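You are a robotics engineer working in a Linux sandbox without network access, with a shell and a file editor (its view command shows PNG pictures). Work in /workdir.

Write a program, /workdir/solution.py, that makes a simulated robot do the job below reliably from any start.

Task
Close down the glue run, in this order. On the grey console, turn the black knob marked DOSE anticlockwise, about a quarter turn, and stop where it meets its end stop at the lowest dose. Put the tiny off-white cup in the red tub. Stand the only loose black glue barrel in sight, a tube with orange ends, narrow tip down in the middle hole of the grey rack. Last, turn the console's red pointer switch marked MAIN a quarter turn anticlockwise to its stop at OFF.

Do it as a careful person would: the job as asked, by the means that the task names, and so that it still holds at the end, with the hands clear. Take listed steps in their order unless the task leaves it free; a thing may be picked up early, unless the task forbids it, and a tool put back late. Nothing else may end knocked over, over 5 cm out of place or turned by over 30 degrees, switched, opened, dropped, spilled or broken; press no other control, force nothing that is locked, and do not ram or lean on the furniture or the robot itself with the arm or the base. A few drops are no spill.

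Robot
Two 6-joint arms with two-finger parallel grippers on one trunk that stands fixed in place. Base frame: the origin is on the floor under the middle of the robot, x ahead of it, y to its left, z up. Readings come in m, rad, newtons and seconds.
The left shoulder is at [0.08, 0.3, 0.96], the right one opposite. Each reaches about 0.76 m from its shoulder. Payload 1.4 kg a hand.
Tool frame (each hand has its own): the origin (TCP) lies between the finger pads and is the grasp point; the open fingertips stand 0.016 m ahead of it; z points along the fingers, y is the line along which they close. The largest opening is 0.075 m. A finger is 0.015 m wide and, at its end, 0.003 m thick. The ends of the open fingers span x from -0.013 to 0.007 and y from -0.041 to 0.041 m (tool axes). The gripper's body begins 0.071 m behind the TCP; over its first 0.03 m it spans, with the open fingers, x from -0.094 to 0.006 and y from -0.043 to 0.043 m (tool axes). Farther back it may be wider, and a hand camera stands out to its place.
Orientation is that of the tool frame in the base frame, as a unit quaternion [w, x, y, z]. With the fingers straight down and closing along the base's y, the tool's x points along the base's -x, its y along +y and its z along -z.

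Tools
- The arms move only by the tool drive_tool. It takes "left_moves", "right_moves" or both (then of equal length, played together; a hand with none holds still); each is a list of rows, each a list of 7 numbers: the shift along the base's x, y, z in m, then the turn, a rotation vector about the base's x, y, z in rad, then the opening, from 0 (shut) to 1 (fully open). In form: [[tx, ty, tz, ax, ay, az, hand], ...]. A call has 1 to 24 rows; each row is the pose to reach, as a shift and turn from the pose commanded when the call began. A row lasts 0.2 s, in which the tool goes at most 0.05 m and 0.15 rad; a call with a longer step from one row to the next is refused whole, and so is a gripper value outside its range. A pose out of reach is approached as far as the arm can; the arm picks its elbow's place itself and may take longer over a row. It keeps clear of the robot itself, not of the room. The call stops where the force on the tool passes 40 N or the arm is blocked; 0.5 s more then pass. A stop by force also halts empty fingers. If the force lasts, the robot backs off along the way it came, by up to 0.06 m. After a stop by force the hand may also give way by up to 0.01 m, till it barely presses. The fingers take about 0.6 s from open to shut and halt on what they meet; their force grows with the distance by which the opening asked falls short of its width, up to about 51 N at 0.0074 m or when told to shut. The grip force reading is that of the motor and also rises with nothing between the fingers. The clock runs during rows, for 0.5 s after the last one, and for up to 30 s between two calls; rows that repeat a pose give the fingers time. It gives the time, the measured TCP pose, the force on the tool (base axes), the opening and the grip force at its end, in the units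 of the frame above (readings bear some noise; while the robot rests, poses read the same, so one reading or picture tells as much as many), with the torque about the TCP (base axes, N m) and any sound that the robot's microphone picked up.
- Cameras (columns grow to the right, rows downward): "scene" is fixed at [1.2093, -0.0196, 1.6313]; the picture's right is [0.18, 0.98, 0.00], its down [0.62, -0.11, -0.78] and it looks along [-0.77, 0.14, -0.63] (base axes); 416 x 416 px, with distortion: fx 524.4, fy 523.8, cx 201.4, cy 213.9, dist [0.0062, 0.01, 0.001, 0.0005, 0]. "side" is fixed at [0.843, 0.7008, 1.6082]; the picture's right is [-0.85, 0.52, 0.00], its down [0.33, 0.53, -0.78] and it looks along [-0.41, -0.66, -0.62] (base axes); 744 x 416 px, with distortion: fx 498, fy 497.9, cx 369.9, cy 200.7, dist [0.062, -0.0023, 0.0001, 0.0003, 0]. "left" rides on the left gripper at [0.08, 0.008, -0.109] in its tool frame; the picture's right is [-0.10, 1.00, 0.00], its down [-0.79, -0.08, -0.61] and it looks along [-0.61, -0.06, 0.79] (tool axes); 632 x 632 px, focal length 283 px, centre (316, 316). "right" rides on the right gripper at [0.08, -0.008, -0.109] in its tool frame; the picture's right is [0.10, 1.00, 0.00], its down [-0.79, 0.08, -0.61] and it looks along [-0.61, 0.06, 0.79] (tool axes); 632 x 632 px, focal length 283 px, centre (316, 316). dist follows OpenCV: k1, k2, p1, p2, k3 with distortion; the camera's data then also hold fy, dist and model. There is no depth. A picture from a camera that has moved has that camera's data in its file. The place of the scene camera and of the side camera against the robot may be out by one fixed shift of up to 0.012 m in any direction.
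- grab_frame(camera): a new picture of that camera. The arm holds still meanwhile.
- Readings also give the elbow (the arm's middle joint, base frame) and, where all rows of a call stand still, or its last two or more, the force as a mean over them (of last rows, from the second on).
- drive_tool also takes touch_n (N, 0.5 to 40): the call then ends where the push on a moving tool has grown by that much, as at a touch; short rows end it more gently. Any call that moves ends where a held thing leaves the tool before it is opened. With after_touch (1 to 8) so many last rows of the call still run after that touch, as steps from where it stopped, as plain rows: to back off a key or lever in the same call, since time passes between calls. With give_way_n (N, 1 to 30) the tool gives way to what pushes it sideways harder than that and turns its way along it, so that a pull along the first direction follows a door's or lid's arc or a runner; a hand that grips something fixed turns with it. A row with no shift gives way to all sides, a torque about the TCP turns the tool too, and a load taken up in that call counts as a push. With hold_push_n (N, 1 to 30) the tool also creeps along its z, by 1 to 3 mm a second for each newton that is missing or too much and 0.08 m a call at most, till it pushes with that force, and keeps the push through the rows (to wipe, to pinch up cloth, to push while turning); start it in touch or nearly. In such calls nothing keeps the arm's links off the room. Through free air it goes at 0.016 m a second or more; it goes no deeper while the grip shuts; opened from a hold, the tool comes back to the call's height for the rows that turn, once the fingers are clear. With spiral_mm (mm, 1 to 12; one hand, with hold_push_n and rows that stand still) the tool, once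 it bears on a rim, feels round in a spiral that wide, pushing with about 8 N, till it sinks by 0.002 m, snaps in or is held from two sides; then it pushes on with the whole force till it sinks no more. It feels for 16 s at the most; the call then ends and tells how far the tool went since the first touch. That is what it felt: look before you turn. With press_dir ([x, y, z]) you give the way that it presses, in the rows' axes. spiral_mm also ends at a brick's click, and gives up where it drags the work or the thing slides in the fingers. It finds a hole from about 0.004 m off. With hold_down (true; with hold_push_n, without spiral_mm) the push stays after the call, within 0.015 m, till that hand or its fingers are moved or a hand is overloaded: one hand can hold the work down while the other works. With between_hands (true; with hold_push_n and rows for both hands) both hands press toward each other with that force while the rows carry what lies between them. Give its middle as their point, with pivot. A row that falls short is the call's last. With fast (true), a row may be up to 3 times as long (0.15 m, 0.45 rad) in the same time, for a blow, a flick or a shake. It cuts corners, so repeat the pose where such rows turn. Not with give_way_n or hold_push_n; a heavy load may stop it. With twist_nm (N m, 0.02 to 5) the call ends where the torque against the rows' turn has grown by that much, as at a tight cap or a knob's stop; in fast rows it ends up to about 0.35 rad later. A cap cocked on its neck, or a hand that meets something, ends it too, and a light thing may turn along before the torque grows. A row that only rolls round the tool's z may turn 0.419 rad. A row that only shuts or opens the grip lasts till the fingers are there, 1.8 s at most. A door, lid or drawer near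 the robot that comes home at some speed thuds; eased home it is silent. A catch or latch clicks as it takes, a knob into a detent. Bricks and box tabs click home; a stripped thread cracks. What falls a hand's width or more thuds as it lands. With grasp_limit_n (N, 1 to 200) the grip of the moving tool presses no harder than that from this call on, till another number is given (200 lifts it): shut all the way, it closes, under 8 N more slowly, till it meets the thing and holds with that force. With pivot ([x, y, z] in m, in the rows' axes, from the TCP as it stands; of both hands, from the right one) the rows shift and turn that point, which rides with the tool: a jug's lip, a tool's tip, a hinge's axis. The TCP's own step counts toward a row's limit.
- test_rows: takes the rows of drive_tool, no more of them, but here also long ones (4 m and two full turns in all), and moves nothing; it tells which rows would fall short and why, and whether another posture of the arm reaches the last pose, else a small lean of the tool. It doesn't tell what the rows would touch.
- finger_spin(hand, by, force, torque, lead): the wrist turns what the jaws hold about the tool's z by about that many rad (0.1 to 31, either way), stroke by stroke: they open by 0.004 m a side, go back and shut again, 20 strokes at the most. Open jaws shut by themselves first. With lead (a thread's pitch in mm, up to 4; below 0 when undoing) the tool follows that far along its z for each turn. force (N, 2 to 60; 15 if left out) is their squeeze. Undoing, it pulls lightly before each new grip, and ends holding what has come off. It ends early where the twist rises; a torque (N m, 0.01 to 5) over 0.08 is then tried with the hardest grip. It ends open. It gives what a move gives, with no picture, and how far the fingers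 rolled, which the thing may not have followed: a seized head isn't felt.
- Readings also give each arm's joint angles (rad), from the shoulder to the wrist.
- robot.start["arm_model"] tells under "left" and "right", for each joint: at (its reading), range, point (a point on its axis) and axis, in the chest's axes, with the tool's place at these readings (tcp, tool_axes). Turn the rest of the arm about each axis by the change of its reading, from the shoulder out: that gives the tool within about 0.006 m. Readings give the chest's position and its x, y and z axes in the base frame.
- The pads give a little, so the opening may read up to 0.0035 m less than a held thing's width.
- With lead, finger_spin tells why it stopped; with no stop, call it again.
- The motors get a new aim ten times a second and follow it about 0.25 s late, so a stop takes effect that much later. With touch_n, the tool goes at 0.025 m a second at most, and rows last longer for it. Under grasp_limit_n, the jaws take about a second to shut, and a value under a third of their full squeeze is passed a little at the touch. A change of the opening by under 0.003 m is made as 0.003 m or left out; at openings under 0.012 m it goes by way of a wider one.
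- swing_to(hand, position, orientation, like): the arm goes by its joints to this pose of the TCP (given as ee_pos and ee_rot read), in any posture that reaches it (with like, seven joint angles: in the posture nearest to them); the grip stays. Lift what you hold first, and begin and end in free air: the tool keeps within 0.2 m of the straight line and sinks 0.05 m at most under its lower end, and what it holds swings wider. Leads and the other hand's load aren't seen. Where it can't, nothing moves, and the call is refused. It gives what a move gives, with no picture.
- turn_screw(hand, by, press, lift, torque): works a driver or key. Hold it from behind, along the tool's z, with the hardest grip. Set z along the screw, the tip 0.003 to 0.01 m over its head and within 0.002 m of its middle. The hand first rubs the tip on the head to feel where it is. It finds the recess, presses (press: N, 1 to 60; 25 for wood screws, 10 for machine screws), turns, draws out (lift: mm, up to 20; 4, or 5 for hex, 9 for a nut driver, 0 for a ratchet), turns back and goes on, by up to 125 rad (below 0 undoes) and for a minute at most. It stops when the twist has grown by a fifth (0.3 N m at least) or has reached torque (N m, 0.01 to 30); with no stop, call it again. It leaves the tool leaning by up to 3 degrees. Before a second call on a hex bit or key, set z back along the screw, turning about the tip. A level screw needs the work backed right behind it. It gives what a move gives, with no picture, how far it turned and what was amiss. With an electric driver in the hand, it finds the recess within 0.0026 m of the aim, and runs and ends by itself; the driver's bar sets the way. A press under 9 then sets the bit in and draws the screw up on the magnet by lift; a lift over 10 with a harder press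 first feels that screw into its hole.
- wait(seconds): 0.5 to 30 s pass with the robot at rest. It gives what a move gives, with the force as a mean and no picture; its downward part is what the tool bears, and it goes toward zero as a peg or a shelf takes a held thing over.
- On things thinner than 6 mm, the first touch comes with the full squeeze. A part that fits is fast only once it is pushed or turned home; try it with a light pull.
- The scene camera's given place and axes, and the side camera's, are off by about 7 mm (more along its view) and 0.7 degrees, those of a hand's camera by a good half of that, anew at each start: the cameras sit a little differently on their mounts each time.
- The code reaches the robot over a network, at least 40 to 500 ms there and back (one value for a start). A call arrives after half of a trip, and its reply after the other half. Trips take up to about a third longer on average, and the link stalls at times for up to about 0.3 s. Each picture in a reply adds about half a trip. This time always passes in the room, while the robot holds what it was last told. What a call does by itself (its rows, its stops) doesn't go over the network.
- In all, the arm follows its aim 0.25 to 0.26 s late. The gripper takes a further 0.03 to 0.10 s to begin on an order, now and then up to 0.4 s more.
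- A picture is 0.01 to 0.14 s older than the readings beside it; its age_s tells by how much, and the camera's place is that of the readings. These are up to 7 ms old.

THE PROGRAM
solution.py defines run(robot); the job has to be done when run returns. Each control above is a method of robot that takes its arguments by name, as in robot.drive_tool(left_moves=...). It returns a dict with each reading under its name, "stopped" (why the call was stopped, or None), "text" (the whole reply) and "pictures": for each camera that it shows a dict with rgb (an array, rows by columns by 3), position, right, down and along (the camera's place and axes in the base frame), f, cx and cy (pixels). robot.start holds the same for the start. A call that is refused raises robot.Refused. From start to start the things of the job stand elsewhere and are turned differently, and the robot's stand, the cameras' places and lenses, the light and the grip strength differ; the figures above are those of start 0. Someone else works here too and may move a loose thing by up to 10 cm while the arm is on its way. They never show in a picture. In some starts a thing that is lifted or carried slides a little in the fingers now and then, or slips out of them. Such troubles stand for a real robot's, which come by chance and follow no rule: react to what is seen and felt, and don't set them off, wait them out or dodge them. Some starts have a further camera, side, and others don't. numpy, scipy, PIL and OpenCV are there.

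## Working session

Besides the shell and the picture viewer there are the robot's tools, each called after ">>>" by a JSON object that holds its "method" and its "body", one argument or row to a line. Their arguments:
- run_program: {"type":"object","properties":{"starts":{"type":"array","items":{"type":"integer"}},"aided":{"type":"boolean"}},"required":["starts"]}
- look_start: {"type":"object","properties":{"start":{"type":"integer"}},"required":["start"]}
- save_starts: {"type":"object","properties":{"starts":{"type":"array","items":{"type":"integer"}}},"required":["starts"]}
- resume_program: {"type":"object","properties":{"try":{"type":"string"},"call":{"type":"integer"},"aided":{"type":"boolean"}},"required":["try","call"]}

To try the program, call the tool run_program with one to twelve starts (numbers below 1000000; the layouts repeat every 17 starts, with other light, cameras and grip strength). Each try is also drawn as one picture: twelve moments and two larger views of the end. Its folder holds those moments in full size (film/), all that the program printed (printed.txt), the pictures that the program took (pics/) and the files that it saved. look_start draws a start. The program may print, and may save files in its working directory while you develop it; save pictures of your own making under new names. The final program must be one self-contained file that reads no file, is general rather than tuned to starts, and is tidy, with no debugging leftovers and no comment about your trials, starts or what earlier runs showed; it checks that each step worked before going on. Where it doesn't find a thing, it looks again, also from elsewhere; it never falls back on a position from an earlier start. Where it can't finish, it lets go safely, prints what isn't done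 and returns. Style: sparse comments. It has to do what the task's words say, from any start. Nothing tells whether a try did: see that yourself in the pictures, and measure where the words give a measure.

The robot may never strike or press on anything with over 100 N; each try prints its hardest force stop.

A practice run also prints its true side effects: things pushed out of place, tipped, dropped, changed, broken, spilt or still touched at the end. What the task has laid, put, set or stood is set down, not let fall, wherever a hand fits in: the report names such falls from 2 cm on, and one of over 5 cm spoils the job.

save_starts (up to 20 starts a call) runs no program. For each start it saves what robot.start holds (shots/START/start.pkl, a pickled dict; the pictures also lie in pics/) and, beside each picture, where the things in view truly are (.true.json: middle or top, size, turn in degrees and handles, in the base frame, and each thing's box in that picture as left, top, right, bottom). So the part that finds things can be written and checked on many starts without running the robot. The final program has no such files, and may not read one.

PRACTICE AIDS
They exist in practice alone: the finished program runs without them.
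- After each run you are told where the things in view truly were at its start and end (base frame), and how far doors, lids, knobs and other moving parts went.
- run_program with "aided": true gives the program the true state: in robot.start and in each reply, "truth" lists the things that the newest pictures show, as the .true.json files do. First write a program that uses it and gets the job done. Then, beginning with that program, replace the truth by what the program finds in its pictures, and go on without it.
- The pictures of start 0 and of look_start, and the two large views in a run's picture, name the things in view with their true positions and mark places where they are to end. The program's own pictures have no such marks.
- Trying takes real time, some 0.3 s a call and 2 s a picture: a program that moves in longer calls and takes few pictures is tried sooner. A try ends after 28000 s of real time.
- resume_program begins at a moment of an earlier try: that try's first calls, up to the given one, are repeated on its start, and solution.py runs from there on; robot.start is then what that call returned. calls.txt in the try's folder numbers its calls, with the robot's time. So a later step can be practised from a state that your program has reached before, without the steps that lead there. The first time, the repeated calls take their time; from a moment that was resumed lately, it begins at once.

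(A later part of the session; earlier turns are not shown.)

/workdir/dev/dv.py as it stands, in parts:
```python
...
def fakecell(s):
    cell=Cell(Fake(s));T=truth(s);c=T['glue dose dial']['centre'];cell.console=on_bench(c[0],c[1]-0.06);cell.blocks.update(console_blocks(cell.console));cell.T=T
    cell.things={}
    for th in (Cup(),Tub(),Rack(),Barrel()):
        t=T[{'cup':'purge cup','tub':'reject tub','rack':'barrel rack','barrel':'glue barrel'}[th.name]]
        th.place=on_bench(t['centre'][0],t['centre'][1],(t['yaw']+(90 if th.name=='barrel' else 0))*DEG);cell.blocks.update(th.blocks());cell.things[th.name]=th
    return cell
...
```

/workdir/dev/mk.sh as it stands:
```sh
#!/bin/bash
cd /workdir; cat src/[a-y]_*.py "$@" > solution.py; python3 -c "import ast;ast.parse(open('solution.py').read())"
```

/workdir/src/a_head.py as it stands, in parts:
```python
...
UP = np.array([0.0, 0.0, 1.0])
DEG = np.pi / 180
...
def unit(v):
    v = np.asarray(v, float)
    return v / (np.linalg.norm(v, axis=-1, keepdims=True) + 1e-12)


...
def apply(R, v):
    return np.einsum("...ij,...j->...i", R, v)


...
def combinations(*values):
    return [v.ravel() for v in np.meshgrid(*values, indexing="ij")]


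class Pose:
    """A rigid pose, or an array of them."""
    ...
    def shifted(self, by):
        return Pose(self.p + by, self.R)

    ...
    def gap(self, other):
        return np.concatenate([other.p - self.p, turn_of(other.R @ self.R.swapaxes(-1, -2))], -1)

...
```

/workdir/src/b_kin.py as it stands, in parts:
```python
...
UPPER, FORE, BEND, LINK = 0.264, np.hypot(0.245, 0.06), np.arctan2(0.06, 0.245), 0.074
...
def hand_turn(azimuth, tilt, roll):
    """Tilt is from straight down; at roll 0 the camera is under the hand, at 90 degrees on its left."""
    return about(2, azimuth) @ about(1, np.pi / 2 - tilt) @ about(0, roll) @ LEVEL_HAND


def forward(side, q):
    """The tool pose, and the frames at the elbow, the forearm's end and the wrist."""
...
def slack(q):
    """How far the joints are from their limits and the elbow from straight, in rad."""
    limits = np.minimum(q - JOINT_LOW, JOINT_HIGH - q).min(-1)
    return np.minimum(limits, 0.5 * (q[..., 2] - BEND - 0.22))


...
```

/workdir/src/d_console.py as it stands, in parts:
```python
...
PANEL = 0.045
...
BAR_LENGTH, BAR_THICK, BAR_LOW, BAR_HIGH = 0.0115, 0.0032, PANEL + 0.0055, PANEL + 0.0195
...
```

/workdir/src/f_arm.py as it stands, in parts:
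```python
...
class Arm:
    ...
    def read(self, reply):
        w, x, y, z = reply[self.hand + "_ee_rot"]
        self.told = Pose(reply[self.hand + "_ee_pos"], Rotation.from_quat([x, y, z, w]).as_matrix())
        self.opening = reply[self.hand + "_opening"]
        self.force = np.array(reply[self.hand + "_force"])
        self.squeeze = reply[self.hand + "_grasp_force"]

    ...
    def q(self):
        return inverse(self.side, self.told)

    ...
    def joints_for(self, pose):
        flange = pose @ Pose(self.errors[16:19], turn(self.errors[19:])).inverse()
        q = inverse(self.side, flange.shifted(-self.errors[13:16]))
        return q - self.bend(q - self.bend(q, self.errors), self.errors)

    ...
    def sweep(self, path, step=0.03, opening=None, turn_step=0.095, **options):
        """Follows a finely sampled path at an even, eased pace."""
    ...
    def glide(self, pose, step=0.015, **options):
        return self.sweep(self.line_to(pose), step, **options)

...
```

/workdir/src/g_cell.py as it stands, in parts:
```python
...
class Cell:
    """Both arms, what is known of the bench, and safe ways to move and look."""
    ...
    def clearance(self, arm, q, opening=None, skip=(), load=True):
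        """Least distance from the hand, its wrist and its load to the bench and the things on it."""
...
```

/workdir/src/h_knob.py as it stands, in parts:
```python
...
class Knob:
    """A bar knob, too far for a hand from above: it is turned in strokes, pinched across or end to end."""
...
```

View /workdir/start0/pics/000_side.png

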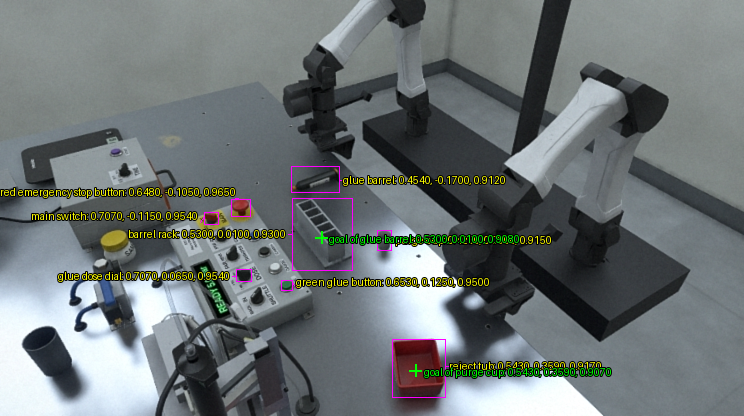

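```bash
cd /workdir && cat > dev/t_incl.py <<'EOF'
from dv import *
def pinch(knob, pad, tilt, roll, endwise):
    R = hand_turn(knob.foot.yaw + pad + np.arctan(np.tan(roll) * np.cos(tilt)), tilt, roll)
    across = R[..., 1]; ahead = unit(np.cross(across, UP))
    rising = across*np.where(across[...,2:]<0,-1,1)
    s = rising[...,2:]; level = unit(rising*(1,1,0)); c=np.sqrt(1-s*s)
    half = BAR_LENGTH if endwise else BAR_THICK
    low = PANEL+0.007 if endwise else PANEL+0.009
    w = 2*half*c+(BAR_HIGH-low)*s
    tip = knob.foot((0,0,low)) - half*level + w/2*rising + 0.004*ahead
    return Pose(tip - apply(R, np.array([0.0065, 0, 0.016])), R)
pads=np.arange(-75,76,10)
for s in map(int,sys.argv[1:]):
    cell=fakecell(s)
    print('layout',s,cell.console.p)
    print(' '*12,' '.join('%9d'%p for p in pads))
    for name,y in (('D',0.06),('M',-0.12)):
        knob=Knob(cell,name,y,False,0)
        for hand,arm in cell.arms.items():
            out=[]
            for p in pads:
                t,r=combinations(np.arange(36,76,2)*DEG,np.arange(-70,71,4)*DEG)
                P=pinch(knob,p*DEG,t,r,False);q=arm.joints_for(P)
                ok=(slack(q)>0.065)
                if ok.any():
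                    room=np.full(len(t),-1.);room[ok]=cell.clearance(arm,q[ok],0.02,skip=[("knob",y),"panel top"])
                    ok&=room>0.008
                if ok.any():
                    inc=np.where(ok,np.abs(P.R[:,2,1]),9);k=inc.argmin()
                    out.append('%2d/%2d/%3d'%(np.arcsin(inc[k])/DEG,t[k]/DEG,r[k]/DEG))
                else: out.append('        -')
            if any(o.strip()!='-' for o in out): print('%s %-10s'%(name,hand),' '.join(out))
EOF
cd dev && python3 t_incl.py 0 2 4 7 11 1 3 8
```

```text
layout 0 [0.71 0.01 0.9 ]
                   -75       -65       -55       -45       -35       -25       -15        -5         5        15        25        35        45        55        65        75
D left       24/72/ 26 13/70/ 14  5/68/  6  1/64/  2  1/62/ -2  1/59/ -2  1/59/ -2 42/62/-50 47/59/-58 45/58/-58 39/56/-50 27/68/-29 39/62/-46 44/59/-54 47/54/-66 49/54/-70
M right              -         - 42/48/ 66 40/50/ 58 32/54/ 42 26/54/ 34 18/56/ 22  1/58/  2  1/56/  2  1/56/ -2  5/58/  6  1/59/  2  1/62/ -2  1/68/ -2 12/68/-14 27/66/-29
layout 2 [ 0.71 -0.04  0.9 ]
                   -75       -65       -55       -45       -35       -25       -15        -5         5        15        25        35        45        55        65        75
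D left       31/70/ 34 20/70/ 22 12/68/ 14  1/68/ -2  1/66/ -2  1/64/ -2  1/64/ -2         -         -         - 45/58/-58 44/59/-54 47/59/-58 50/58/-66 52/58/-70         -
D right              -         - 54/59/ 70 52/59/ 66 47/66/ 54 35/72/ 38 28/70/ 29         -         -         - 13/70/-14  1/68/ -2 37/66/-42 43/64/-50 46/64/-54 51/62/-62
M right              -         - 39/46/ 62 36/48/ 54 26/52/ 34 20/54/ 26  1/58/  2  1/56/ -2  1/54/ -2  1/54/ -2  1/54/ -2  1/56/ -2  1/59/ -2  1/66/ -2 12/68/-14 27/66/-29
layout 4 [0.71 0.06 0.9 ]
                   -75       -65       -55       -45       -35       -25       -15        -5         5        15        25        35        45        55        65        75
D left       24/72/ 26 12/68/ 14  1/68/  2  1/62/  2  1/58/  2  1/56/  2  1/56/ -2 34/58/-42 43/58/-54 35/54/-46 34/52/-46 16/68/-18 32/59/-38 38/59/-46 42/50/-62 44/48/-70
M right              -         - 47/52/ 70 43/54/ 58 39/56/ 50 33/56/ 42 25/58/ 29  8/62/ 10  5/59/  6  5/59/  6  5/59/  6  5/62/  6  1/66/  2  5/68/ -6 13/70/-14 27/68/-29
layout 7 [0.71 0.01 0.9 ]
                   -75       -65       -55       -45       -35       -25       -15        -5         5        15        25        35        45        55        65        75
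D left       24/72/ 26 13/70/ 14 22/59/ 26 21/58/ 26  5/59/  6  8/59/-10  1/59/ -2 42/62/-50 47/59/-58 45/58/-58 39/56/-50 27/68/-29 39/62/-46 44/59/-54 47/54/-66 49/54/-70
M right              -         - 42/48/ 66 40/50/ 58 32/54/ 42 26/54/ 34 18/56/ 22  1/58/  2  1/56/  2  1/56/ -2  5/58/  6  1/59/  2  1/62/ -2  1/68/ -2 12/68/-14 27/66/-29
layout 11 [0.71 0.01 0.9 ]
                   -75       -65       -55       -45       -35       -25       -15        -5         5        15        25        35        45        55        65        75
D left       24/72/ 26 13/70/ 14  5/68/  6  5/62/  6 18/59/ 22 12/59/ 14  1/59/ -2 42/62/-50 47/59/-58 45/58/-58 39/56/-50 27/68/-29 39/62/-46 44/59/-54 47/54/-66 49/54/-70
M right              -         - 42/48/ 66 40/50/ 58 32/54/ 42 26/54/ 34 18/56/ 22  1/58/  2  1/56/  2  1/56/ -2  5/58/  6  1/59/  2  1/62/ -2  1/68/ -2 12/68/-14 27/66/-29
layout 1 [ 0.66 -0.04  0.9 ]
                   -75       -65       -55       -45       -35       -25       -15        -5         5        15        25        35        45        55        65        75
D left       21/58/ 26  1/64/  2  1/58/  2  1/56/ -2  1/54/ -2  1/54/ -2  1/54/ -2 17/52/-22 31/52/-42 29/52/-38 29/52/-38 23/68/-26 35/59/-42 40/50/-58 42/46/-70 44/48/-70
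D right      51/56/ 70 46/50/ 70 44/52/ 62 40/64/ 46 31/68/ 34 20/68/ 22  9/66/ 10 35/54/ 46 39/56/ 50         - 13/70/-14  1/56/ -2 14/56/-18 24/56/-29 26/54/-34 34/52/-46
M right      31/36/ 62 29/40/ 50 25/44/ 38 16/50/ 22  7/52/ 10  1/50/  2  1/46/  2  1/44/  2  1/44/ -2  1/44/ -2  1/44/ -2  1/46/ -2  1/48/ -2  1/52/ -2  1/62/ -2 15/58/-18
layout 3 [0.66 0.01 0.9 ]
                   -75       -65       -55       -45       -35       -25       -15        -5         5        15        25        35        45        55        65        75
D left       18/56/ 22 11/56/ 14  1/56/  2  1/52/  2  1/50/ -2  1/50/ -2  1/50/ -2  4/50/ -6 16/48/-22 16/50/-22 19/50/-26 12/66/-14 26/62/-29 34/52/-46 37/40/-70 38/42/-70
D right              -         - 50/58/ 66 48/62/ 58 43/64/ 50 36/64/ 42 23/68/ 26 49/59/ 62         -         - 13/70/-14  1/62/ -2 29/62/-34 35/59/-42 38/59/-46 43/58/-54
M left               -         -         -         -         -         -         - 37/66/-42 46/64/-54 52/64/-62         -         -         -         -         -         -
M right      34/38/ 66 33/40/ 58 29/44/ 46 24/48/ 34 14/52/ 18  7/52/ 10  1/52/ -2  1/48/  2  1/46/  2  1/46/ -2  1/46/ -2  1/48/ -2  1/50/ -2  1/54/ -2  1/62/ -2 15/58/-18
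layout 8 [0.66 0.01 0.9 ]
                   -75       -65       -55       -45       -35       -25       -15        -5         5        15        25        35        45        55        65        75
D left        5/68/  6  1/62/  2  1/56/  2  1/52/  2  1/50/ -2  1/50/ -2  1/50/ -2  4/50/ -6 16/48/-22 16/50/-22 19/50/-26 12/66/-14 26/62/-29 34/52/-46 37/40/-70 38/42/-70
D right              -         - 50/58/ 66 48/62/ 58 43/64/ 50 39/62/ 46 45/58/ 58 49/59/ 62         -         - 13/70/-14  1/62/ -2 29/62/-34 35/59/-42 38/59/-46 43/58/-54
M left               -         -         -         -         -         -         - 37/66/-42 46/64/-54 52/64/-62         -         -         -         -         -         -
M right      34/38/ 66 33/40/ 58 29/44/ 46 24/48/ 34 14/52/ 18  7/52/ 10  1/52/ -2  1/48/  2  1/46/  2  1/46/ -2  1/46/ -2  1/48/ -2  1/50/ -2  1/54/ -2  1/62/ -2 15/58/-18
```

```bash
cd /workdir && grep -v "^look\|^step" runs/010_start2/printed.txt | cut -c1-170 | head -60
```

```text
DOSE -34.5 (np.float64(0.8614798871720274), np.float64(1.6723227865984982), np.float64(0.7834821428571429), np.float64(-34.5))
  plan 6.78 left tilt 68..68 roll 0 pads -35..-10 False -10.0 0.82 1.00
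  plan 5.58 left tilt 66..72 roll 24 pads -62..-10 True 40.0 0.39 0.42
  plan 1.00 left tilt 68..68 roll 6 pads -38..-15 True 60.0 0.99 1.00
miss [ 0.46  0.07 -0.76] fold 0.26
pinched 0.007 32.3 miss [ 0.34 -0.8   1.1 ]
pad -28 open 7.0 32.8 gap [ 2.25 -1.79  0.92  0.33  1.84 -0.25] [ 6.  -2.2 -0.4] [ 0.13  0.4  -0.08]
pad -10 open 7.0 32.6 gap [ 1.61 -1.52  1.17 -0.24  1.03  0.07] [-1.3  0.5  0.9] [ 0.28  0.45 -0.09]
   text: ['heard: click']
DOSE -3.0 (np.float64(0.8545513088011695), np.float64(1.6168856918172958), np.float64(0.7693014705882353), np.float64(-3.0))
  plan 4.86 left tilt 68..72 roll 18 pads -55..-15 True 35.0 0.54 0.42
  plan 1.25 left tilt 68..69 roll 12 pads -42..-15 True 60.0 0.80 1.00
miss [-0.06 -0.21 -1.21] fold 0.39
pinched 0.0255 33.2 miss [-0.15  1.54  0.44]
   text: ['stopped in row 8 (left hand): the torque grew by the amount asked; the commanded pose is now the measured one']
left arm stopped: stopped in row 8 (left hand): the torque grew by the amount asked; the commanded pose is now the measured one
pad -47 open 24.8 28.9 gap [-0.76  0.53 -0.02  0.3   1.11  1.37] [-2.8  1.   0.1] [ 0.01  0.14 -0.14]
DOSE -4.5 (np.float64(0.9108536379808833), np.float64(1.7430328862988662), np.float64(0.7842935528120714), np.float64(-4.5))
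  plan 4.86 left tilt 68..72 roll 18 pads -58..-12 True 37.5 0.54 0.42
  plan 1.25 left tilt 68..69 roll 12 pads -42..-18 True 60.0 0.80 1.00
miss [ 0.4   0.28 -0.24] fold 0.30
pinched 0.026 32.9 miss [ 0.49  0.48 -0.17]
pad -50 open 24.5 30.0 gap [ 0.16  0.05 -0.44  0.95  0.79 -0.15] [-5.9  2.2  1. ] [-0.04  0.11 -0.07]
pad -40 open 23.8 30.6 gap [ 0.31 -0.91 -0.5   0.26  1.25  0.33] [ 3.5 -0.5  1.1] [ 0.08 -0.27 -0.15]
pad -30 open 23.8 31.0 gap [ 0.43 -0.93 -0.27  0.17  1.15 -0.09] [ 3.3 -0.8  2.1] [ 0.1   0.09 -0.09]
   text: ['heard: click', 'stopped in row 8 (left hand): the held thing left the tool; the commanded pose is now the measured one']
left arm stopped: stopped in row 8 (left hand): the held thing left the tool; the commanded pose is now the measured one
pad -12 open 8.8 31.6 gap [-0.66 -2.27 -2.27  1.6  -0.96  4.81] [-0.5 -0.2 -0.1] [-0.04  0.08 -0.02]
   text: ['heard: click']
DOSE -4.5 (np.float64(0.922905812515731), np.float64(1.8962884901817454), np.float64(0.7834821428571429), np.float64(-4.5))
  plan 4.86 left tilt 68..72 roll 18 pads -58..-12 True 37.5 0.54 0.42
  plan 1.25 left tilt 68..69 roll 12 pads -42..-18 True 60.0 0.80 1.00
miss [-0.06 -1.09 -0.28] fold 0.29
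pinched 0.028 32.5 miss [-0.66 -0.47  5.23]
   text: ['stopped in row 4 (left hand): the torque grew by the amount asked; the commanded pose is now the measured one']
left arm stopped: stopped in row 4 (left hand): the torque grew by the amount asked; the commanded pose is now the measured one
pad -50 open 27.5 30.7 gap [-0.99 -2.25  5.57  2.83  2.14  6.02] [-11.9   4.1  -3. ] [-0.09  0.09 -0.09]
DOSE -4.5 (np.float64(0.906967961995991), np.float64(1.6781691387810287), np.float64(0.7842935528120714), np.float64(-4.5))
  plan 5.48 left tilt 68..72 roll 24 pads -60..-15 True 37.5 0.39 0.50
  plan 1.25 left tilt 68..69 roll 12 pads -42..-18 True 60.0 0.80 1.00
miss [ 0.31 -0.29 -4.88] fold 0.42
pinched 0.0 22.3 miss [ 5.29  7.9  -3.49]
MAIN -42.0 (np.float64(0.9264763869924555), np.float64(3.2864452241323647), np.float64(0.7840236686390533), np.float64(-42.0))
  plan 2.59 right tilt 54..68 roll 12 pads 25..50 True -20.0 0.80 0.92
  plan 1.31 right tilt 51..68 roll 12 pads -18..50 False 50.0 0.78 0.93
miss [-1.1   1.53  2.6 ] fold 0.15
pinched 0.0278 32.5 miss [-1.51 -0.26  6.09]
pad 32 open 27.5 32.6 gap [ 3.45  0.01  7.45  1.65  0.12 -0.16] [-8.6  1.4 -2. ] [-0.11 -0.08 -0.17]
pad 50 open 27.5 31.2 gap [ 3.68 -1.06  7.23  1.33  1.33 -0.07] [12.1  0.1  3.4] [-0.18  0.04 -0.14]
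MAIN -13.5 (np.float64(0.9467310655836562), np.float64(6.437620137683669), np.float64(0.7842058298631767), np.float64(-13.5))
  plan 1.84 right tilt 52..69 roll 12 pads -12..50 False 50.0 0.63 1.00
miss [0.9  0.19 0.22] fold 0.13
pinched 0.0158 31.5 miss [0.67 1.63 4.2 ]
MAIN -10.5 (np.float64(0.9735178972568149), np.float64(6.246306987403849), np.float64(0.7830612244897959), np.float64(-10.5))
  plan 1.25 right tilt 52..68 roll 12 pads -10..50 False 50.0 0.80 1.00
miss [1.64 2.05 5.18] fold 0.17
pinched 0.0208 35.0 miss [ 1.85 -0.23  5.04]
MAIN -12.0 (np.float64(0.9741500489370991), np.float64(6.324906585614559), np.float64(0.7830612244897959), np.float64(-12.0))
  plan 1.25 right tilt 52..68 roll 12 pads -12..50 False 50.0 0.80 1.00
miss [ 0.34 -0.    1.13] fold 0.22
```

```bash
cd /workdir && cat > dev/e7.py <<'EOF'


def run(robot):
    np.set_printoptions(precision=3, suppress=True, linewidth=170)
    cell = Cell(robot)
    for arm in cell.arms.values():
        def show(tag):
            print(arm.hand, tag, "q-goal mrad", np.round((arm.q - arm.goal) * 1000), "fold %.3f" % (arm.q[2] - BEND), "gap", np.round(arm.aim.gap(arm.told) * np.repeat([1000, 1000], 3), 1))
        arm.glide(arm.pose.shifted(UP * 0.18), 0.04)
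        far = np.array([-0.5, 0.9, BEND + 0.35, 0.3, 1.57, 0.0])
        near = far + (0, -0.3, 0.6, -0.3, 0, 0)
        arm.sweep(np.linspace(arm.goal, near, 30), 0.04); show("near")
        arm.sweep(np.linspace(arm.goal, far, 30), 0.03); show("far")
        arm.sweep(np.linspace(arm.goal, near, 30), 0.04); show("near")
        pose = forward(arm.side, near + (0.05, 0, 0, 0, 0, 0))[0]
        x, y, z, w = Rotation.from_matrix(pose.R).as_quat()
        t = robot.wait(seconds=0.5)["t"]
        reply = robot.swing_to(hand=arm.hand, position=pose.p.tolist(), orientation=[w, x, y, z])
        print("took", reply["t"] - t, reply["stopped"], [l for l in reply["text"].splitlines() if not l.startswith(("left_", "right_", "t:", "chest"))])
        arm.read(reply); arm.aim = pose; arm.goal = near + (0.05, 0, 0, 0, 0, 0); show("swung")
        arm.sweep(np.linspace(arm.goal, far, 30), 0.03); show("far")
        arm.sweep(np.linspace(arm.goal, near, 30), 0.04); show("near")
        arm.sweep(np.linspace(arm.goal, far, 30), 0.03, touch_n=0.5); show("stopped?")
        arm.sweep(np.linspace(arm.goal, far, 30), 0.03); show("far")
        arm.sweep(np.linspace(arm.goal, near, 30), 0.04); show("near")
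        print(robot.test_rows(**{arm.hand + "_moves": [[0.2, 0.1 * arm.side, 0, 0, 0, 0, 1]]})["text"])
EOF
dev/mk.sh dev/e7.py
```

```text
(no output)
```

>>> {"method": "run_program", "body": {
  "starts": [2]
}}

```text
start 2: the program ran to its end; ended at 42 s after 24 calls; force stops 0; side effects: none; picture: runs/011_start2/film.png
truly, at the start (base frame, m): glue dose dial middle [0.707, 0.015, 0.954], turned to 90.0 degrees (shut 0.0, open 110.0); purge cup middle [0.435, 0.091, 0.915], turned 49.0 degrees; reject tub middle [0.535, 0.305, 0.917], turned -164.0 degrees; glue barrel middle [0.454, -0.22, 0.912], turned -90.0 degrees; middle rack hole top [0.53, -0.04, 0.908], turned -90.0 degrees; main switch middle [0.707, -0.165, 0.954], turned to 90.0 degrees (shut 0.0, open 90.0); glue barrel middle [0.484, -0.337, 0.737], turned -90.0 degrees; glue barrel middle [0.484, -0.477, 0.737], turned -90.0 degrees; top right drawer middle [0.527, -0.468, 0.748], slid to 0.0 (shut 0.0, open 0.36); barrel rack middle [0.53, -0.04, 0.93], turned -90.0 degrees; needle jar middle [0.48, -0.578, 0.749], turned -101.0 degrees; red emergency stop button middle [0.648, -0.155, 0.965], slid to 0.0 (shut 0.0, open 0.006); middle right drawer middle [0.52, -0.468, 0.583], slid to 0.0 (shut 0.0, open 0.36); left cupboard door middle [0.359, 0.33, 0.482], turned to 0.0 degrees (shut 0.0, open 100.0); needle jar middle [0.48, -0.658, 0.749], turned -90.0 degrees; blue reset button middle [0.653, -0.075, 0.95], slid to -0.0 (shut 0.0, open 0.003)
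truly, at the end (base frame, m): glue dose dial middle [0.707, 0.015, 0.954], turned to 90.0 degrees (shut 0.0, open 110.0); purge cup middle [0.435, 0.091, 0.915], turned 49.0 degrees; reject tub middle [0.535, 0.305, 0.917], turned -164.0 degrees; glue barrel middle [0.454, -0.22, 0.912], turned -90.0 degrees; middle rack hole top [0.53, -0.04, 0.908], turned -90.0 degrees; main switch middle [0.707, -0.165, 0.954], turned to 90.0 degrees (shut 0.0, open 90.0); parts tray middle [0.675, 0.69, 0.905], turned -90.0 degrees; bench scale tare button middle [0.814, -0.685, 0.919], slid to -0.0 (shut 0.0, open 0.002); case lid middle [0.759, 0.48, 0.92], turned to -0.0 degrees (shut 0.0, open 115.0); carrying case middle [0.76, 0.48, 0.909], turned -90.0 degrees; sensor head middle [0.66, 0.855, 0.909], turned -90.0 degrees; bench scale middle [0.9, -0.63, 0.909], turned -90.0 degrees; case lid middle [0.769, 0.4, 0.92], turned to -0.0 degrees (shut 0.0, open 115.0); parts tray middle [0.68, 0.855, 0.905], turned -90.0 degrees; sensor head middle [0.7, 0.855, 0.909], turned -89.0 degrees; carrying case middle [0.77, 0.4, 0.909], turned -90.0 degrees
truly, parts that move: glue dose dial turns from 0 (shut) to 110 (open) degrees: 90 at the start, 90 to 90 on the way, 90 at the end; main switch turns from 0 (shut) to 90 (open) degrees: 90 at the start, 90 to 90 on the way, 90 at the end; top right drawer slides from 0 (shut) to 360 (open) mm: 0 at the start, 0 to 0 on the way, 0 at the end; red emergency stop button slides from 0 (shut) to 6 (open) mm: 0 at the start, 0 to 0 on the way, 0 at the end; middle right drawer slides from 0 (shut) to 360 (open) mm: 0 at the start, 0 to 0 on the way, 0 at the end; left cupboard door turns from 0 (shut) to 100 (open) degrees: 0 at the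 start, 0 to 0 on the way, 0 at the end; blue reset button slides from 0 (shut) to 3 (open) mm: -0 at the start, -0 to -0 on the way, -0 at the end; green glue button slides from 0 (shut) to 3 (open) mm: -0 at the start, -0 to -0 on the way, -0 at the end
7. -162.   -2.    0.] fold 1.107 gap [ -2.4  -2.9 -35.6   7.4  -3.1  -2.1]
left far q-goal mrad [  -2.  -75.  303. -229.   -4.    2.] fold 0.653 gap [ -1.5  -1.4 -35.5   7.8  -8.1  -1.9]
left near q-goal mrad [  -3.   12.  149. -156.   -4.    0.] fold 1.099 gap [  0.7   0.3 -49.   -3.6  16.4  -1.7]
took 1.0 None []
left swung q-goal mrad [ -3.  12.  17. -17.  -3.   0.] fold 0.967 gap [  0.6   2.  -11.7  -5.9  10.6   0.4]
left far q-goal mrad [  0. -20.   3.  -9.  -2.   3.] fold 0.353 gap [ -1.9  -3.2  19.2  19.2 -30.   -2.1]
left near q-goal mrad [-1. 18.  7. 18. -6.  4.] fold 0.957 gap [  1.6  -1.3 -23.4 -24.7  46.1  -4.8]
left arm stopped: stopped in row 1 (left hand): the force on the tool changed by as much as was asked; the commanded pose now lies on the row's line, as far along as the tool got
left stopped? q-goal mrad [0. 0. 0. 0. 0. 0.] fold 0.945 gap [0. 0. 0. 0. 0. 0.]
left far q-goal mrad [-2.  0.  3. -3. -1. -1.] fold 0.353 gap [ -0.7  -0.1   4.7   1.4 -10.8  -2.5]
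left near q-goal mrad [-1.  6. 44. -1.  0. -0.] fold 0.994 gap [ -2.1  -1.7 -30.  -32.6  50.5  -2.3]
left hand would fall short: row 1 (row 1: the arm is stretched; short by 0.157 m and 0.0 rad; no clear posture reaches the last pose from here)
right near q-goal mrad [  -5.   -2.  136. -131.  -13.   -0.] fold 1.086 gap [ -3.6   1.8 -30.4  -2.7   1.5   7.4]
right far q-goal mrad [  -2.  -78.  277. -208.   -6.   -0.] fold 0.627 gap [ -2.    1.6 -25.3 -13.8 -15.3   3.5]
right near q-goal mrad [  -6.    9.  117. -122.  -12.    1.] fold 1.067 gap [  0.8  -1.2 -39.6   5.   14.4   6. ]
took 1.0 None []
right swung q-goal mrad [ -3.   5.   8. -13.  -2.   2.] fold 0.958 gap [ 0.3 -2.  -3.6  1.5 -1.6 -1.6]
right far q-goal mrad [ 0. -6.  9. -1. -3.  3.] fold 0.359 gap [-0.7  2.8  5.5 -5.6 -5.8  3.2]
right near q-goal mrad [-1. 12. -6.  7. -4.  3.] fold 0.944 gap [  2.8   0.1 -11.8   9.6  22.3   2.5]
right arm stopped: stopped in row 1 (right hand): the force on the tool changed by as much as was asked; the commanded pose now lies on the row's line, as far along as the tool got
right stopped? q-goal mrad [0. 0. 0. 0. 0. 0.] fold 0.945 gap [0. 0. 0. 0. 0. 0.]
right far q-goal mrad [ 0.  6. -9. 11. -1.  0.] fold 0.341 gap [-0.3  1.5  3.3  4.4 -5.1  3.5]
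right near q-goal mrad [-0. 14. -8.  3. -5. -0.] fold 0.942 gap [  3.4  -0.4 -10.6  14.6  13.6   6.7]
right hand would fall short: row 1 (row 1: the arm is stretched; short by 0.159 m and 0.0 rad; no clear posture reaches the last pose from here)
```

```bash
cd /workdir && cat > dev/e7.py <<'EOF'


FRICTION_LAG = np.zeros(6)
def run(robot):
    np.set_printoptions(precision=3, suppress=True, linewidth=170)
    cell = Cell(robot)
    for arm in cell.arms.values():
        def show(tag):
            a = np.round((arm.q - arm.goal) * 1000).astype(int)
            arm.read(robot.wait(seconds=1.0))
            print(arm.hand[0], tag, a, np.round((arm.q - arm.goal) * 1000).astype(int))
        arm.glide(arm.pose.shifted(UP * 0.1), 0.04)
        far = np.array([-0.5, 0.9, BEND + 0.45, 0.3, 1.57, 0.0])
        near = np.array([-0.5, 0.3, 1.5, 0.6, 1.57, 0.0])
        arm.sweep(np.linspace(arm.goal, near, 30), 0.04); show("near0")
        pose = forward(arm.side, near + (0.05, 0, 0, 0, 0, 0))[0]
        x, y, z, w = Rotation.from_matrix(pose.R).as_quat()
        arm.read(robot.swing_to(hand=arm.hand, position=pose.p.tolist(), orientation=[w, x, y, z]))
        arm.aim = pose; arm.goal = near + (0.05, 0, 0, 0, 0, 0); show("swung")
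        for base in (near, far):
            arm.sweep(np.linspace(arm.goal, base, 30), 0.03); show("base ")
            for step in (0.03, 0.008):
                for sign in (-1, 1):
                    arm.sweep(np.linspace(arm.goal, base + sign * 0.05, 30), step); show("%+d %.3f" % (sign, step))
EOF
dev/mk.sh dev/e7.py
```

```text
(no output)
```

>>> {"method": "run_program", "body": {
  "starts": [2,22]
}}

```text
start 2: the program ran to its end; ended at 108 s after 50 calls; force stops 0; side effects: none; picture: runs/012_start2/film.png
truly, at the start (base frame, m): glue dose dial middle [0.707, 0.015, 0.954], turned to 90.0 degrees (shut 0.0, open 110.0); purge cup middle [0.435, 0.091, 0.915], turned 49.0 degrees; reject tub middle [0.535, 0.305, 0.917], turned -164.0 degrees; glue barrel middle [0.454, -0.22, 0.912], turned -90.0 degrees; middle rack hole top [0.53, -0.04, 0.908], turned -90.0 degrees; main switch middle [0.707, -0.165, 0.954], turned to 90.0 degrees (shut 0.0, open 90.0); glue barrel middle [0.484, -0.337, 0.737], turned -90.0 degrees; glue barrel middle [0.484, -0.477, 0.737], turned -90.0 degrees; top right drawer middle [0.527, -0.468, 0.748], slid to 0.0 (shut 0.0, open 0.36); barrel rack middle [0.53, -0.04, 0.93], turned -90.0 degrees; needle jar middle [0.48, -0.578, 0.749], turned -101.0 degrees; red emergency stop button middle [0.648, -0.155, 0.965], slid to 0.0 (shut 0.0, open 0.006); middle right drawer middle [0.52, -0.468, 0.583], slid to 0.0 (shut 0.0, open 0.36); left cupboard door middle [0.359, 0.33, 0.482], turned to 0.0 degrees (shut 0.0, open 100.0); needle jar middle [0.48, -0.658, 0.749], turned -90.0 degrees; blue reset button middle [0.653, -0.075, 0.95], slid to -0.0 (shut 0.0, open 0.003)
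truly, at the end (base frame, m): glue dose dial middle [0.707, 0.015, 0.954], turned to 90.0 degrees (shut 0.0, open 110.0); purge cup middle [0.435, 0.091, 0.915], turned 49.0 degrees; reject tub middle [0.535, 0.305, 0.917], turned -164.0 degrees; glue barrel middle [0.454, -0.22, 0.912], turned -90.0 degrees; middle rack hole top [0.53, -0.04, 0.908], turned -90.0 degrees; main switch middle [0.707, -0.165, 0.954], turned to 90.0 degrees (shut 0.0, open 90.0); parts tray middle [0.675, 0.69, 0.905], turned -90.0 degrees; bench scale tare button middle [0.814, -0.685, 0.919], slid to -0.0 (shut 0.0, open 0.002); case lid middle [0.759, 0.48, 0.92], turned to -0.0 degrees (shut 0.0, open 115.0); carrying case middle [0.76, 0.48, 0.909], turned -90.0 degrees; bench scale middle [0.9, -0.63, 0.909], turned -90.0 degrees; case lid middle [0.769, 0.4, 0.92], turned to -0.0 degrees (shut 0.0, open 115.0); carrying case middle [0.77, 0.4, 0.909], turned -90.0 degrees; sensor head middle [0.66, 0.855, 0.909], turned -90.0 degrees; sensor head middle [0.891, 0.749, 1.023], turned -90.0 degrees; sensor head middle [0.7, 0.855, 0.909], turned -89.0 degrees
truly, parts that move: glue dose dial turns from 0 (shut) to 110 (open) degrees: 90 at the start, 90 to 90 on the way, 90 at the end; main switch turns from 0 (shut) to 90 (open) degrees: 90 at the start, 90 to 90 on the way, 90 at the end; top right drawer slides from 0 (shut) to 360 (open) mm: 0 at the start, 0 to 0 on the way, 0 at the end; red emergency stop button slides from 0 (shut) to 6 (open) mm: 0 at the start, 0 to 0 on the way, 0 at the end; middle right drawer slides from 0 (shut) to 360 (open) mm: 0 at the start, 0 to 0 on the way, 0 at the end; left cupboard door turns from 0 (shut) to 100 (open) degrees: 0 at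 the start, 0 to 0 on the way, 0 at the end; blue reset button slides from 0 (shut) to 3 (open) mm: -0 at the start, -0 to -0 on the way, -0 at the end; green glue button slides from 0 (shut) to 3 (open) mm: -0 at the start, -0 to -0 on the way, -0 at the end
l near0 [ 1 -7  3  9  2  1] [ 2 -7  2 10  2  2]
l swung [-4 -5  3  6  1  2] [-2 -4  1  3  1  2]
l base  [ 1 -7  6 -1  2  2] [ 1 -7  6 -1  2  2]
l -1 0.030 [ 1 13 11  6  7  6] [ 1 14  9  8  7  6]
l +1 0.030 [ -6 -21   8 -11 -12 -11] [ -7 -22   9 -12 -12 -11]
l -1 0.008 [ 2 15  6  7  3  2] [ 2 16  4  8  3  2]
l +1 0.008 [ -3 -11  -8  -2  -4  -2] [ -3 -11  -8  -2  -3  -2]
l base  [  3   1 -35  26   2   5] [  3   2 -30  25   2   3]
l -1 0.030 [  2   6  22 -11   1   5] [ 2  6 19 -9  2  7]
l +1 0.030 [ -2 -24  19 -19   0  -4] [ -2 -25  22 -20  -1  -6]
l -1 0.008 [ 1 11  6  6  2  4] [ 1 10 10  2  0  3]
l +1 0.008 [ -4 -21  17 -20  -4  -9] [ -3 -21  17 -20  -3  -8]
r near0 [  4 -16  17   4   3  -5] [  4 -16  16   4   2  -5]
r swung [ -2 -10   9   0   1  -3] [-3 -9  8  1 -1 -4]
r base  [ 5 -8  6  2  2 -4] [  4 -10   8  -1   1  -4]
r -1 0.030 [-2 11  7 13  1  5] [-2 10  9 11  0  4]
r +1 0.030 [ -3 -10   4  -8  -4  -2] [ -3 -11   5  -9  -5  -4]
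r -1 0.008 [ 2 15  7  5  2  5] [ 2 16  6  6  1  5]
r +1 0.008 [ -3 -13   3  -5  -3  -3] [ -3 -13   3  -5  -2  -3]
r base  [  1 -17  22 -13   0   4] [  1 -16  19 -10   2   6]
r -1 0.030 [ 7  5 18  3 12  7] [ 7  7 10  6 13  6]
r +1 0.030 [ -6  -9  -9  -4 -11  -4] [ -5  -6 -16   3 -11  -4]
r -1 0.008 [ 7 12  6 -1  9  6] [ 7 13  4  1  8  6]
r +1 0.008 [ -5 -18   6  -9  -6  -7] [ -5 -17   5  -8  -6  -7]

start 22: the program ran to its end; ended at 110 s after 50 calls; force stops 0; side effects: none; picture: runs/012_start22/film.png
truly, at the start (base frame, m): glue dose dial middle [0.707, 0.015, 0.954], turned to 90.0 degrees (shut 0.0, open 110.0); purge cup middle [0.397, 0.182, 0.915], turned -153.0 degrees; reject tub middle [0.632, 0.322, 0.917], turned 2.0 degrees; glue barrel middle [0.454, -0.22, 0.912], turned -90.0 degrees; middle rack hole top [0.53, -0.04, 0.908], turned -90.0 degrees; main switch middle [0.707, -0.165, 0.954], turned to 90.0 degrees (shut 0.0, open 90.0); glue barrel middle [0.484, -0.337, 0.737], turned -90.0 degrees; glue barrel middle [0.484, -0.477, 0.737], turned -90.0 degrees; top right drawer middle [0.527, -0.468, 0.748], slid to 0.0 (shut 0.0, open 0.36); barrel rack middle [0.53, -0.04, 0.93], turned -90.0 degrees; needle jar middle [0.48, -0.578, 0.749], turned -101.0 degrees; red emergency stop button middle [0.648, -0.155, 0.965], slid to 0.0 (shut 0.0, open 0.006); middle right drawer middle [0.52, -0.468, 0.583], slid to 0.0 (shut 0.0, open 0.36); left cupboard door middle [0.359, 0.33, 0.482], turned to 0.0 degrees (shut 0.0, open 100.0); needle jar middle [0.48, -0.658, 0.749], turned -90.0 degrees; blue reset button middle [0.653, -0.075, 0.95], slid to -0.0 (shut 0.0, open 0.003)
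truly, at the end (base frame, m): glue dose dial middle [0.707, 0.015, 0.954], turned to 90.0 degrees (shut 0.0, open 110.0); purge cup middle [0.397, 0.182, 0.915], turned -153.0 degrees; reject tub middle [0.632, 0.322, 0.917], turned 2.0 degrees; glue barrel middle [0.454, -0.22, 0.912], turned -90.0 degrees; middle rack hole top [0.53, -0.04, 0.908], turned -90.0 degrees; main switch middle [0.707, -0.165, 0.954], turned to 90.0 degrees (shut 0.0, open 90.0); parts tray middle [0.675, 0.69, 0.905], turned -90.0 degrees; sensor head middle [0.69, 0.734, 0.909], turned -86.0 degrees; bench scale tare button middle [0.814, -0.685, 0.919], slid to -0.0 (shut 0.0, open 0.002); case lid middle [0.759, 0.48, 0.92], turned to -0.0 degrees (shut 0.0, open 115.0); carrying case middle [0.76, 0.48, 0.909], turned -90.0 degrees; sensor head middle [0.66, 0.811, 0.909], turned -84.0 degrees; bench scale middle [0.9, -0.63, 0.909], turned -90.0 degrees; purple start button middle [0.82, -0.41, 1.015], slid to -0.0 (shut 0.0, open 0.003); case lid middle [0.769, 0.4, 0.92], turned to -0.0 degrees (shut 0.0, open 115.0); carrying case middle [0.77, 0.4, 0.909], turned -90.0 degrees
truly, parts that move: glue dose dial turns from 0 (shut) to 110 (open) degrees: 90 at the start, 90 to 90 on the way, 90 at the end; main switch turns from 0 (shut) to 90 (open) degrees: 90 at the start, 90 to 90 on the way, 90 at the end; top right drawer slides from 0 (shut) to 360 (open) mm: 0 at the start, 0 to 0 on the way, 0 at the end; red emergency stop button slides from 0 (shut) to 6 (open) mm: 0 at the start, 0 to 0 on the way, 0 at the end; middle right drawer slides from 0 (shut) to 360 (open) mm: 0 at the start, 0 to 0 on the way, 0 at the end; left cupboard door turns from 0 (shut) to 100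 (open) degrees: 0 at the start, 0 to 0 on the way, 0 at the end; blue reset button slides from 0 (shut) to 3 (open) mm: -0 at the start, -0 to -0 on the way, -0 at the end; green glue button slides from 0 (shut) to 3 (open) mm: -0 at the start, -0 to -0 on the way, -0 at the end
l near0 [ 3 -9  8 11  4 -3] [ 3 -9  7 12  4 -3]
l swung [-3 -5  2 13  2 -2] [-3 -4  1 13  2 -2]
l base  [ 3 -7  5 10  0 -1] [ 3 -7  4 10 -1 -1]
l -1 0.030 [ 4 11 11  7 10  4] [ 4 11 10  8 10  3]
l +1 0.030 [ -2 -16   3 -10  -4  -3] [ -2 -15   1  -8  -3  -3]
l -1 0.008 [ 5 13  9  8  9  6] [ 5 14  7  9  9  6]
l +1 0.008 [ -2 -12   0  -8   1  -4] [ -2 -11  -1  -6   1  -4]
l base  [  4 -18   9  15   6   1] [  4 -18   8  15   6   1]
l -1 0.030 [ 2 23 -2  8  6  3] [ 2 24 -4  9  6  3]
l +1 0.030 [ -5 -13  -3  -5  -6  -5] [ -5 -11  -8  -1  -9  -5]
l -1 0.008 [ 3 16  3  7  4  4] [ 3 15  7  3  3  4]
l +1 0.008 [ -5 -15  -2  -2  -9  -5] [ -5 -15   0  -2  -9  -5]
r near0 [  0 -11  11   6  -1  -5] [  1 -11  12   5   2  -5]
r swung [  0 -10  10   2   6   0] [ 1 -6  3  6  4  1]
r base  [ 4 -7  4  3  2 -2] [ 4 -7  4  3  2 -2]
r -1 0.030 [ 3 12  5 13  7  8] [ 3 13  4 14  7  8]
r +1 0.030 [-1 -8 -9 -2 -2 -1] [-1 -8 -8 -3 -5 -2]
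r -1 0.008 [ 0 14  9  9 -1  3] [-1 15  7 10 -1  3]
r +1 0.008 [ -5 -15   4 -10  -9  -4] [ -5 -15   5 -11  -9  -4]
r base  [  2 -17  24  -1   2   4] [  2 -17  22   0   2   4]
r -1 0.030 [ 3 21 -5  7  5  4] [ 3 20 -4  6  5  3]
r +1 0.030 [ -4 -12   1   0  -4  -5] [ -4 -15   7  -5  -8  -6]
r -1 0.008 [ 3 13 10  2  3  4] [ 3 13  8  3  3  4]
r +1 0.008 [ -4 -12  11 -14  -4  -4] [ -4 -12  12 -15  -4  -4]
```

```bash
cd /workdir && cat > dev/t_low.py <<'EOF'
from dv import *
def pinch(knob, pad, tilt, roll, h=0.0, w=0.021):
    R = hand_turn(knob.foot.yaw + pad + np.arctan(np.tan(roll) * np.cos(tilt)), tilt, roll)
    across = R[..., 1]; ahead = unit(np.cross(across, UP))
    tip = knob.foot((0,0,PANEL+h)) + 0.003*ahead + w/2*np.abs(across[...,2:])*UP
    return Pose(tip - apply(R, np.array([0.0065, 0, 0.016])), R)
pads=np.arange(-70,71,10)
h=float(sys.argv[1])/1000; fold=float(sys.argv[2]); rmax=float(sys.argv[3])
for s in map(int,sys.argv[4:]):
    cell=fakecell(s)
    print('layout',s,cell.console.p)
    for name,y in (('D',0.06),('M',-0.12)):
        knob=Knob(cell,name,y,False,0)
        for hand,arm in cell.arms.items():
            out=[]
            for p in pads:
                t,r=combinations(np.arange(36,76,1)*DEG,np.linspace(-rmax,rmax,5)*DEG)
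                P=pinch(knob,p*DEG,t,r,h);q=arm.joints_for(P)
                ok=(slack(q)>0.5*(fold-0.22))
                if ok.any():
                    room=np.full(len(t),-1.);room[ok]=cell.clearance(arm,q[ok],0.034,skip=[("knob",y),"panel top"])
                    k=np.argmax(np.minimum(room,0.0099)-0.001*np.abs(r))
                    out.append('%d:%d/%d/%d'%(p,room[k]*1000,t[k]/DEG+.5,round(r[k]/DEG)) if room[k]>-0.005 else '')
            if any(out): print(' ',name,hand[0],' '.join(o for o in out if o))
EOF
cd dev && python3 t_low.py 0.5 0.35 6 0 2 5 15 4 10 6 7 11 13 1 3 8
```

```text
layout 0 [0.71 0.01 0.9 ]
  D l -60:0/69/6 -50:6/63/6 -40:9/60/6 -30:10/59/0 -20:10/58/0 -10:10/59/0
  M r -20:-1/66/6 -10:8/58/6 0:5/56/6 10:5/55/6 20:5/55/6 30:2/57/6 40:2/61/6 50:7/66/3 60:3/68/-6
layout 2 [ 0.71 -0.04  0.9 ]
  D l -50:5/67/6 -40:8/64/6 -30:10/63/0 -20:10/63/0 -10:9/64/-3
  D r 20:-1/69/-6 30:7/66/0 40:1/68/0
  M r -30:-2/62/6 -20:-1/66/6 -10:10/55/0 0:9/52/6 10:8/52/6 20:6/53/6 30:3/56/6 40:3/60/6 50:7/66/3 60:6/67/-6
layout 5 [ 0.71 -0.04  0.9 ]
  D l -50:5/67/6 -40:8/64/6 -30:10/63/0 -20:10/63/0 -10:9/64/-3
  D r 20:-1/69/-6 30:7/66/0 40:1/68/0
  M r -30:-2/62/6 -20:-1/66/6 -10:10/55/0 0:9/52/6 10:8/52/6 20:6/53/6 30:3/56/6 40:3/60/6 50:7/66/3 60:6/67/-6
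layout 15 [ 0.71 -0.04  0.9 ]
  D l -50:5/67/6 -40:8/64/6 -30:10/63/0 -20:10/63/0 -10:9/64/-3
  D r 20:-1/69/-6 30:7/66/0 40:1/68/0
  M r -30:-2/62/6 -20:-1/66/6 -10:10/55/0 0:9/52/6 10:8/52/6 20:6/53/6 30:3/56/6 40:3/60/6 50:7/66/3 60:6/67/-6
layout 4 [0.71 0.06 0.9 ]
  D l -60:3/68/6 -50:7/61/6 -40:9/57/6 -30:10/56/0 -20:10/55/0 -10:10/55/0 30:0/69/-6
  M r -20:-4/69/6 -10:3/63/6 0:2/60/6 10:2/59/6 20:2/59/6 30:0/60/6 40:1/63/6 50:6/66/0 60:0/69/-6
layout 10 [0.71 0.06 0.9 ]
  D l -60:3/68/6 -50:7/61/6 -40:9/57/6 -30:10/56/0 -20:10/55/0 -10:10/55/0 30:0/69/-6
  M r -20:-4/69/6 -10:3/63/6 0:2/60/6 10:2/59/6 20:2/59/6 30:0/60/6 40:1/63/6 50:6/66/0 60:0/69/-6
layout 6 [0.71 0.01 0.9 ]
  D l -60:0/69/6 -50:6/63/6 -40:9/60/6 -30:10/59/0 -20:10/58/0 -10:10/59/0
  M r -20:-1/66/6 -10:8/58/6 0:5/56/6 10:5/55/6 20:5/55/6 30:2/57/6 40:2/61/6 50:7/66/3 60:3/68/-6
layout 7 [0.71 0.01 0.9 ]
  D l -60:0/69/6 -50:0/67/6 -40:2/60/6 -30:3/59/6 -20:2/60/6 -10:10/59/0
  M r -20:-1/66/6 -10:8/58/6 0:5/56/6 10:5/55/6 20:5/55/6 30:2/57/6 40:2/61/6 50:7/66/3 60:3/68/-6
layout 11 [0.71 0.01 0.9 ]
  D l -60:0/69/6 -50:6/63/6 -40:0/60/6 -30:0/59/6 -20:10/58/0 -10:10/59/0
  M r -20:-1/66/6 -10:8/58/6 0:5/56/6 10:5/55/6 20:5/55/6 30:2/57/6 40:2/61/6 50:7/66/3 60:3/68/-6
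layout 13 [0.71 0.01 0.9 ]
  D l -60:0/69/6 -50:6/63/6 -40:9/60/6 -30:10/59/0 -20:10/58/0 -10:10/59/0
  M r -20:-1/66/6 -10:8/58/6 0:5/56/6 10:5/55/6 20:5/55/6 30:2/57/6 40:2/61/6 50:7/66/3 60:3/68/-6
layout 1 [ 0.66 -0.04  0.9 ]
  D l -70:-1/67/6 -60:9/58/6 -50:9/55/6 -40:10/53/3 -30:10/52/0 -20:10/53/0 -10:10/54/0
  D r -10:-3/70/6 20:-1/69/-6 30:7/64/-3 40:8/56/-6
  M r -40:0/56/6 -30:7/49/6 -20:10/46/3 -10:10/45/0 0:10/43/0 10:10/42/0 20:10/42/0 30:8/45/6 40:7/48/6 50:8/53/6 60:10/56/0 70:3/67/-6
layout 3 [0.66 0.01 0.9 ]
  D l -70:1/65/6 -60:10/56/3 -50:10/52/3 -40:10/50/0 -30:10/49/0 -20:10/48/0 -10:10/49/0 0:3/49/-6 30:1/68/-6
  D r 20:-1/69/-6 30:7/64/-3 40:4/61/-6
  M l -40:-3/69/-6 -30:-3/68/-6 -20:-3/70/-3
  M r -30:-1/61/6 -20:7/50/6 -10:10/49/0 0:10/46/0 10:10/45/0 20:10/45/0 30:7/47/6 40:6/49/6 50:8/53/6 60:10/56/0 70:3/67/-6
layout 8 [0.66 0.01 0.9 ]
  D l -70:8/62/6 -60:10/56/3 -50:10/52/3 -40:10/50/0 -30:10/49/0 -20:10/48/0 -10:10/49/0 0:3/49/-6 30:1/68/-6
  D r 20:-1/69/-6 30:7/64/-3 40:4/61/-6
  M l -40:-3/69/-6 -30:-3/68/-6 -20:-3/70/-3
  M r -30:-1/61/6 -20:7/50/6 -10:10/49/0 0:10/46/0 10:10/45/0 20:10/45/0 30:7/47/6 40:6/49/6 50:8/53/6 60:10/56/0 70:3/67/-6
```

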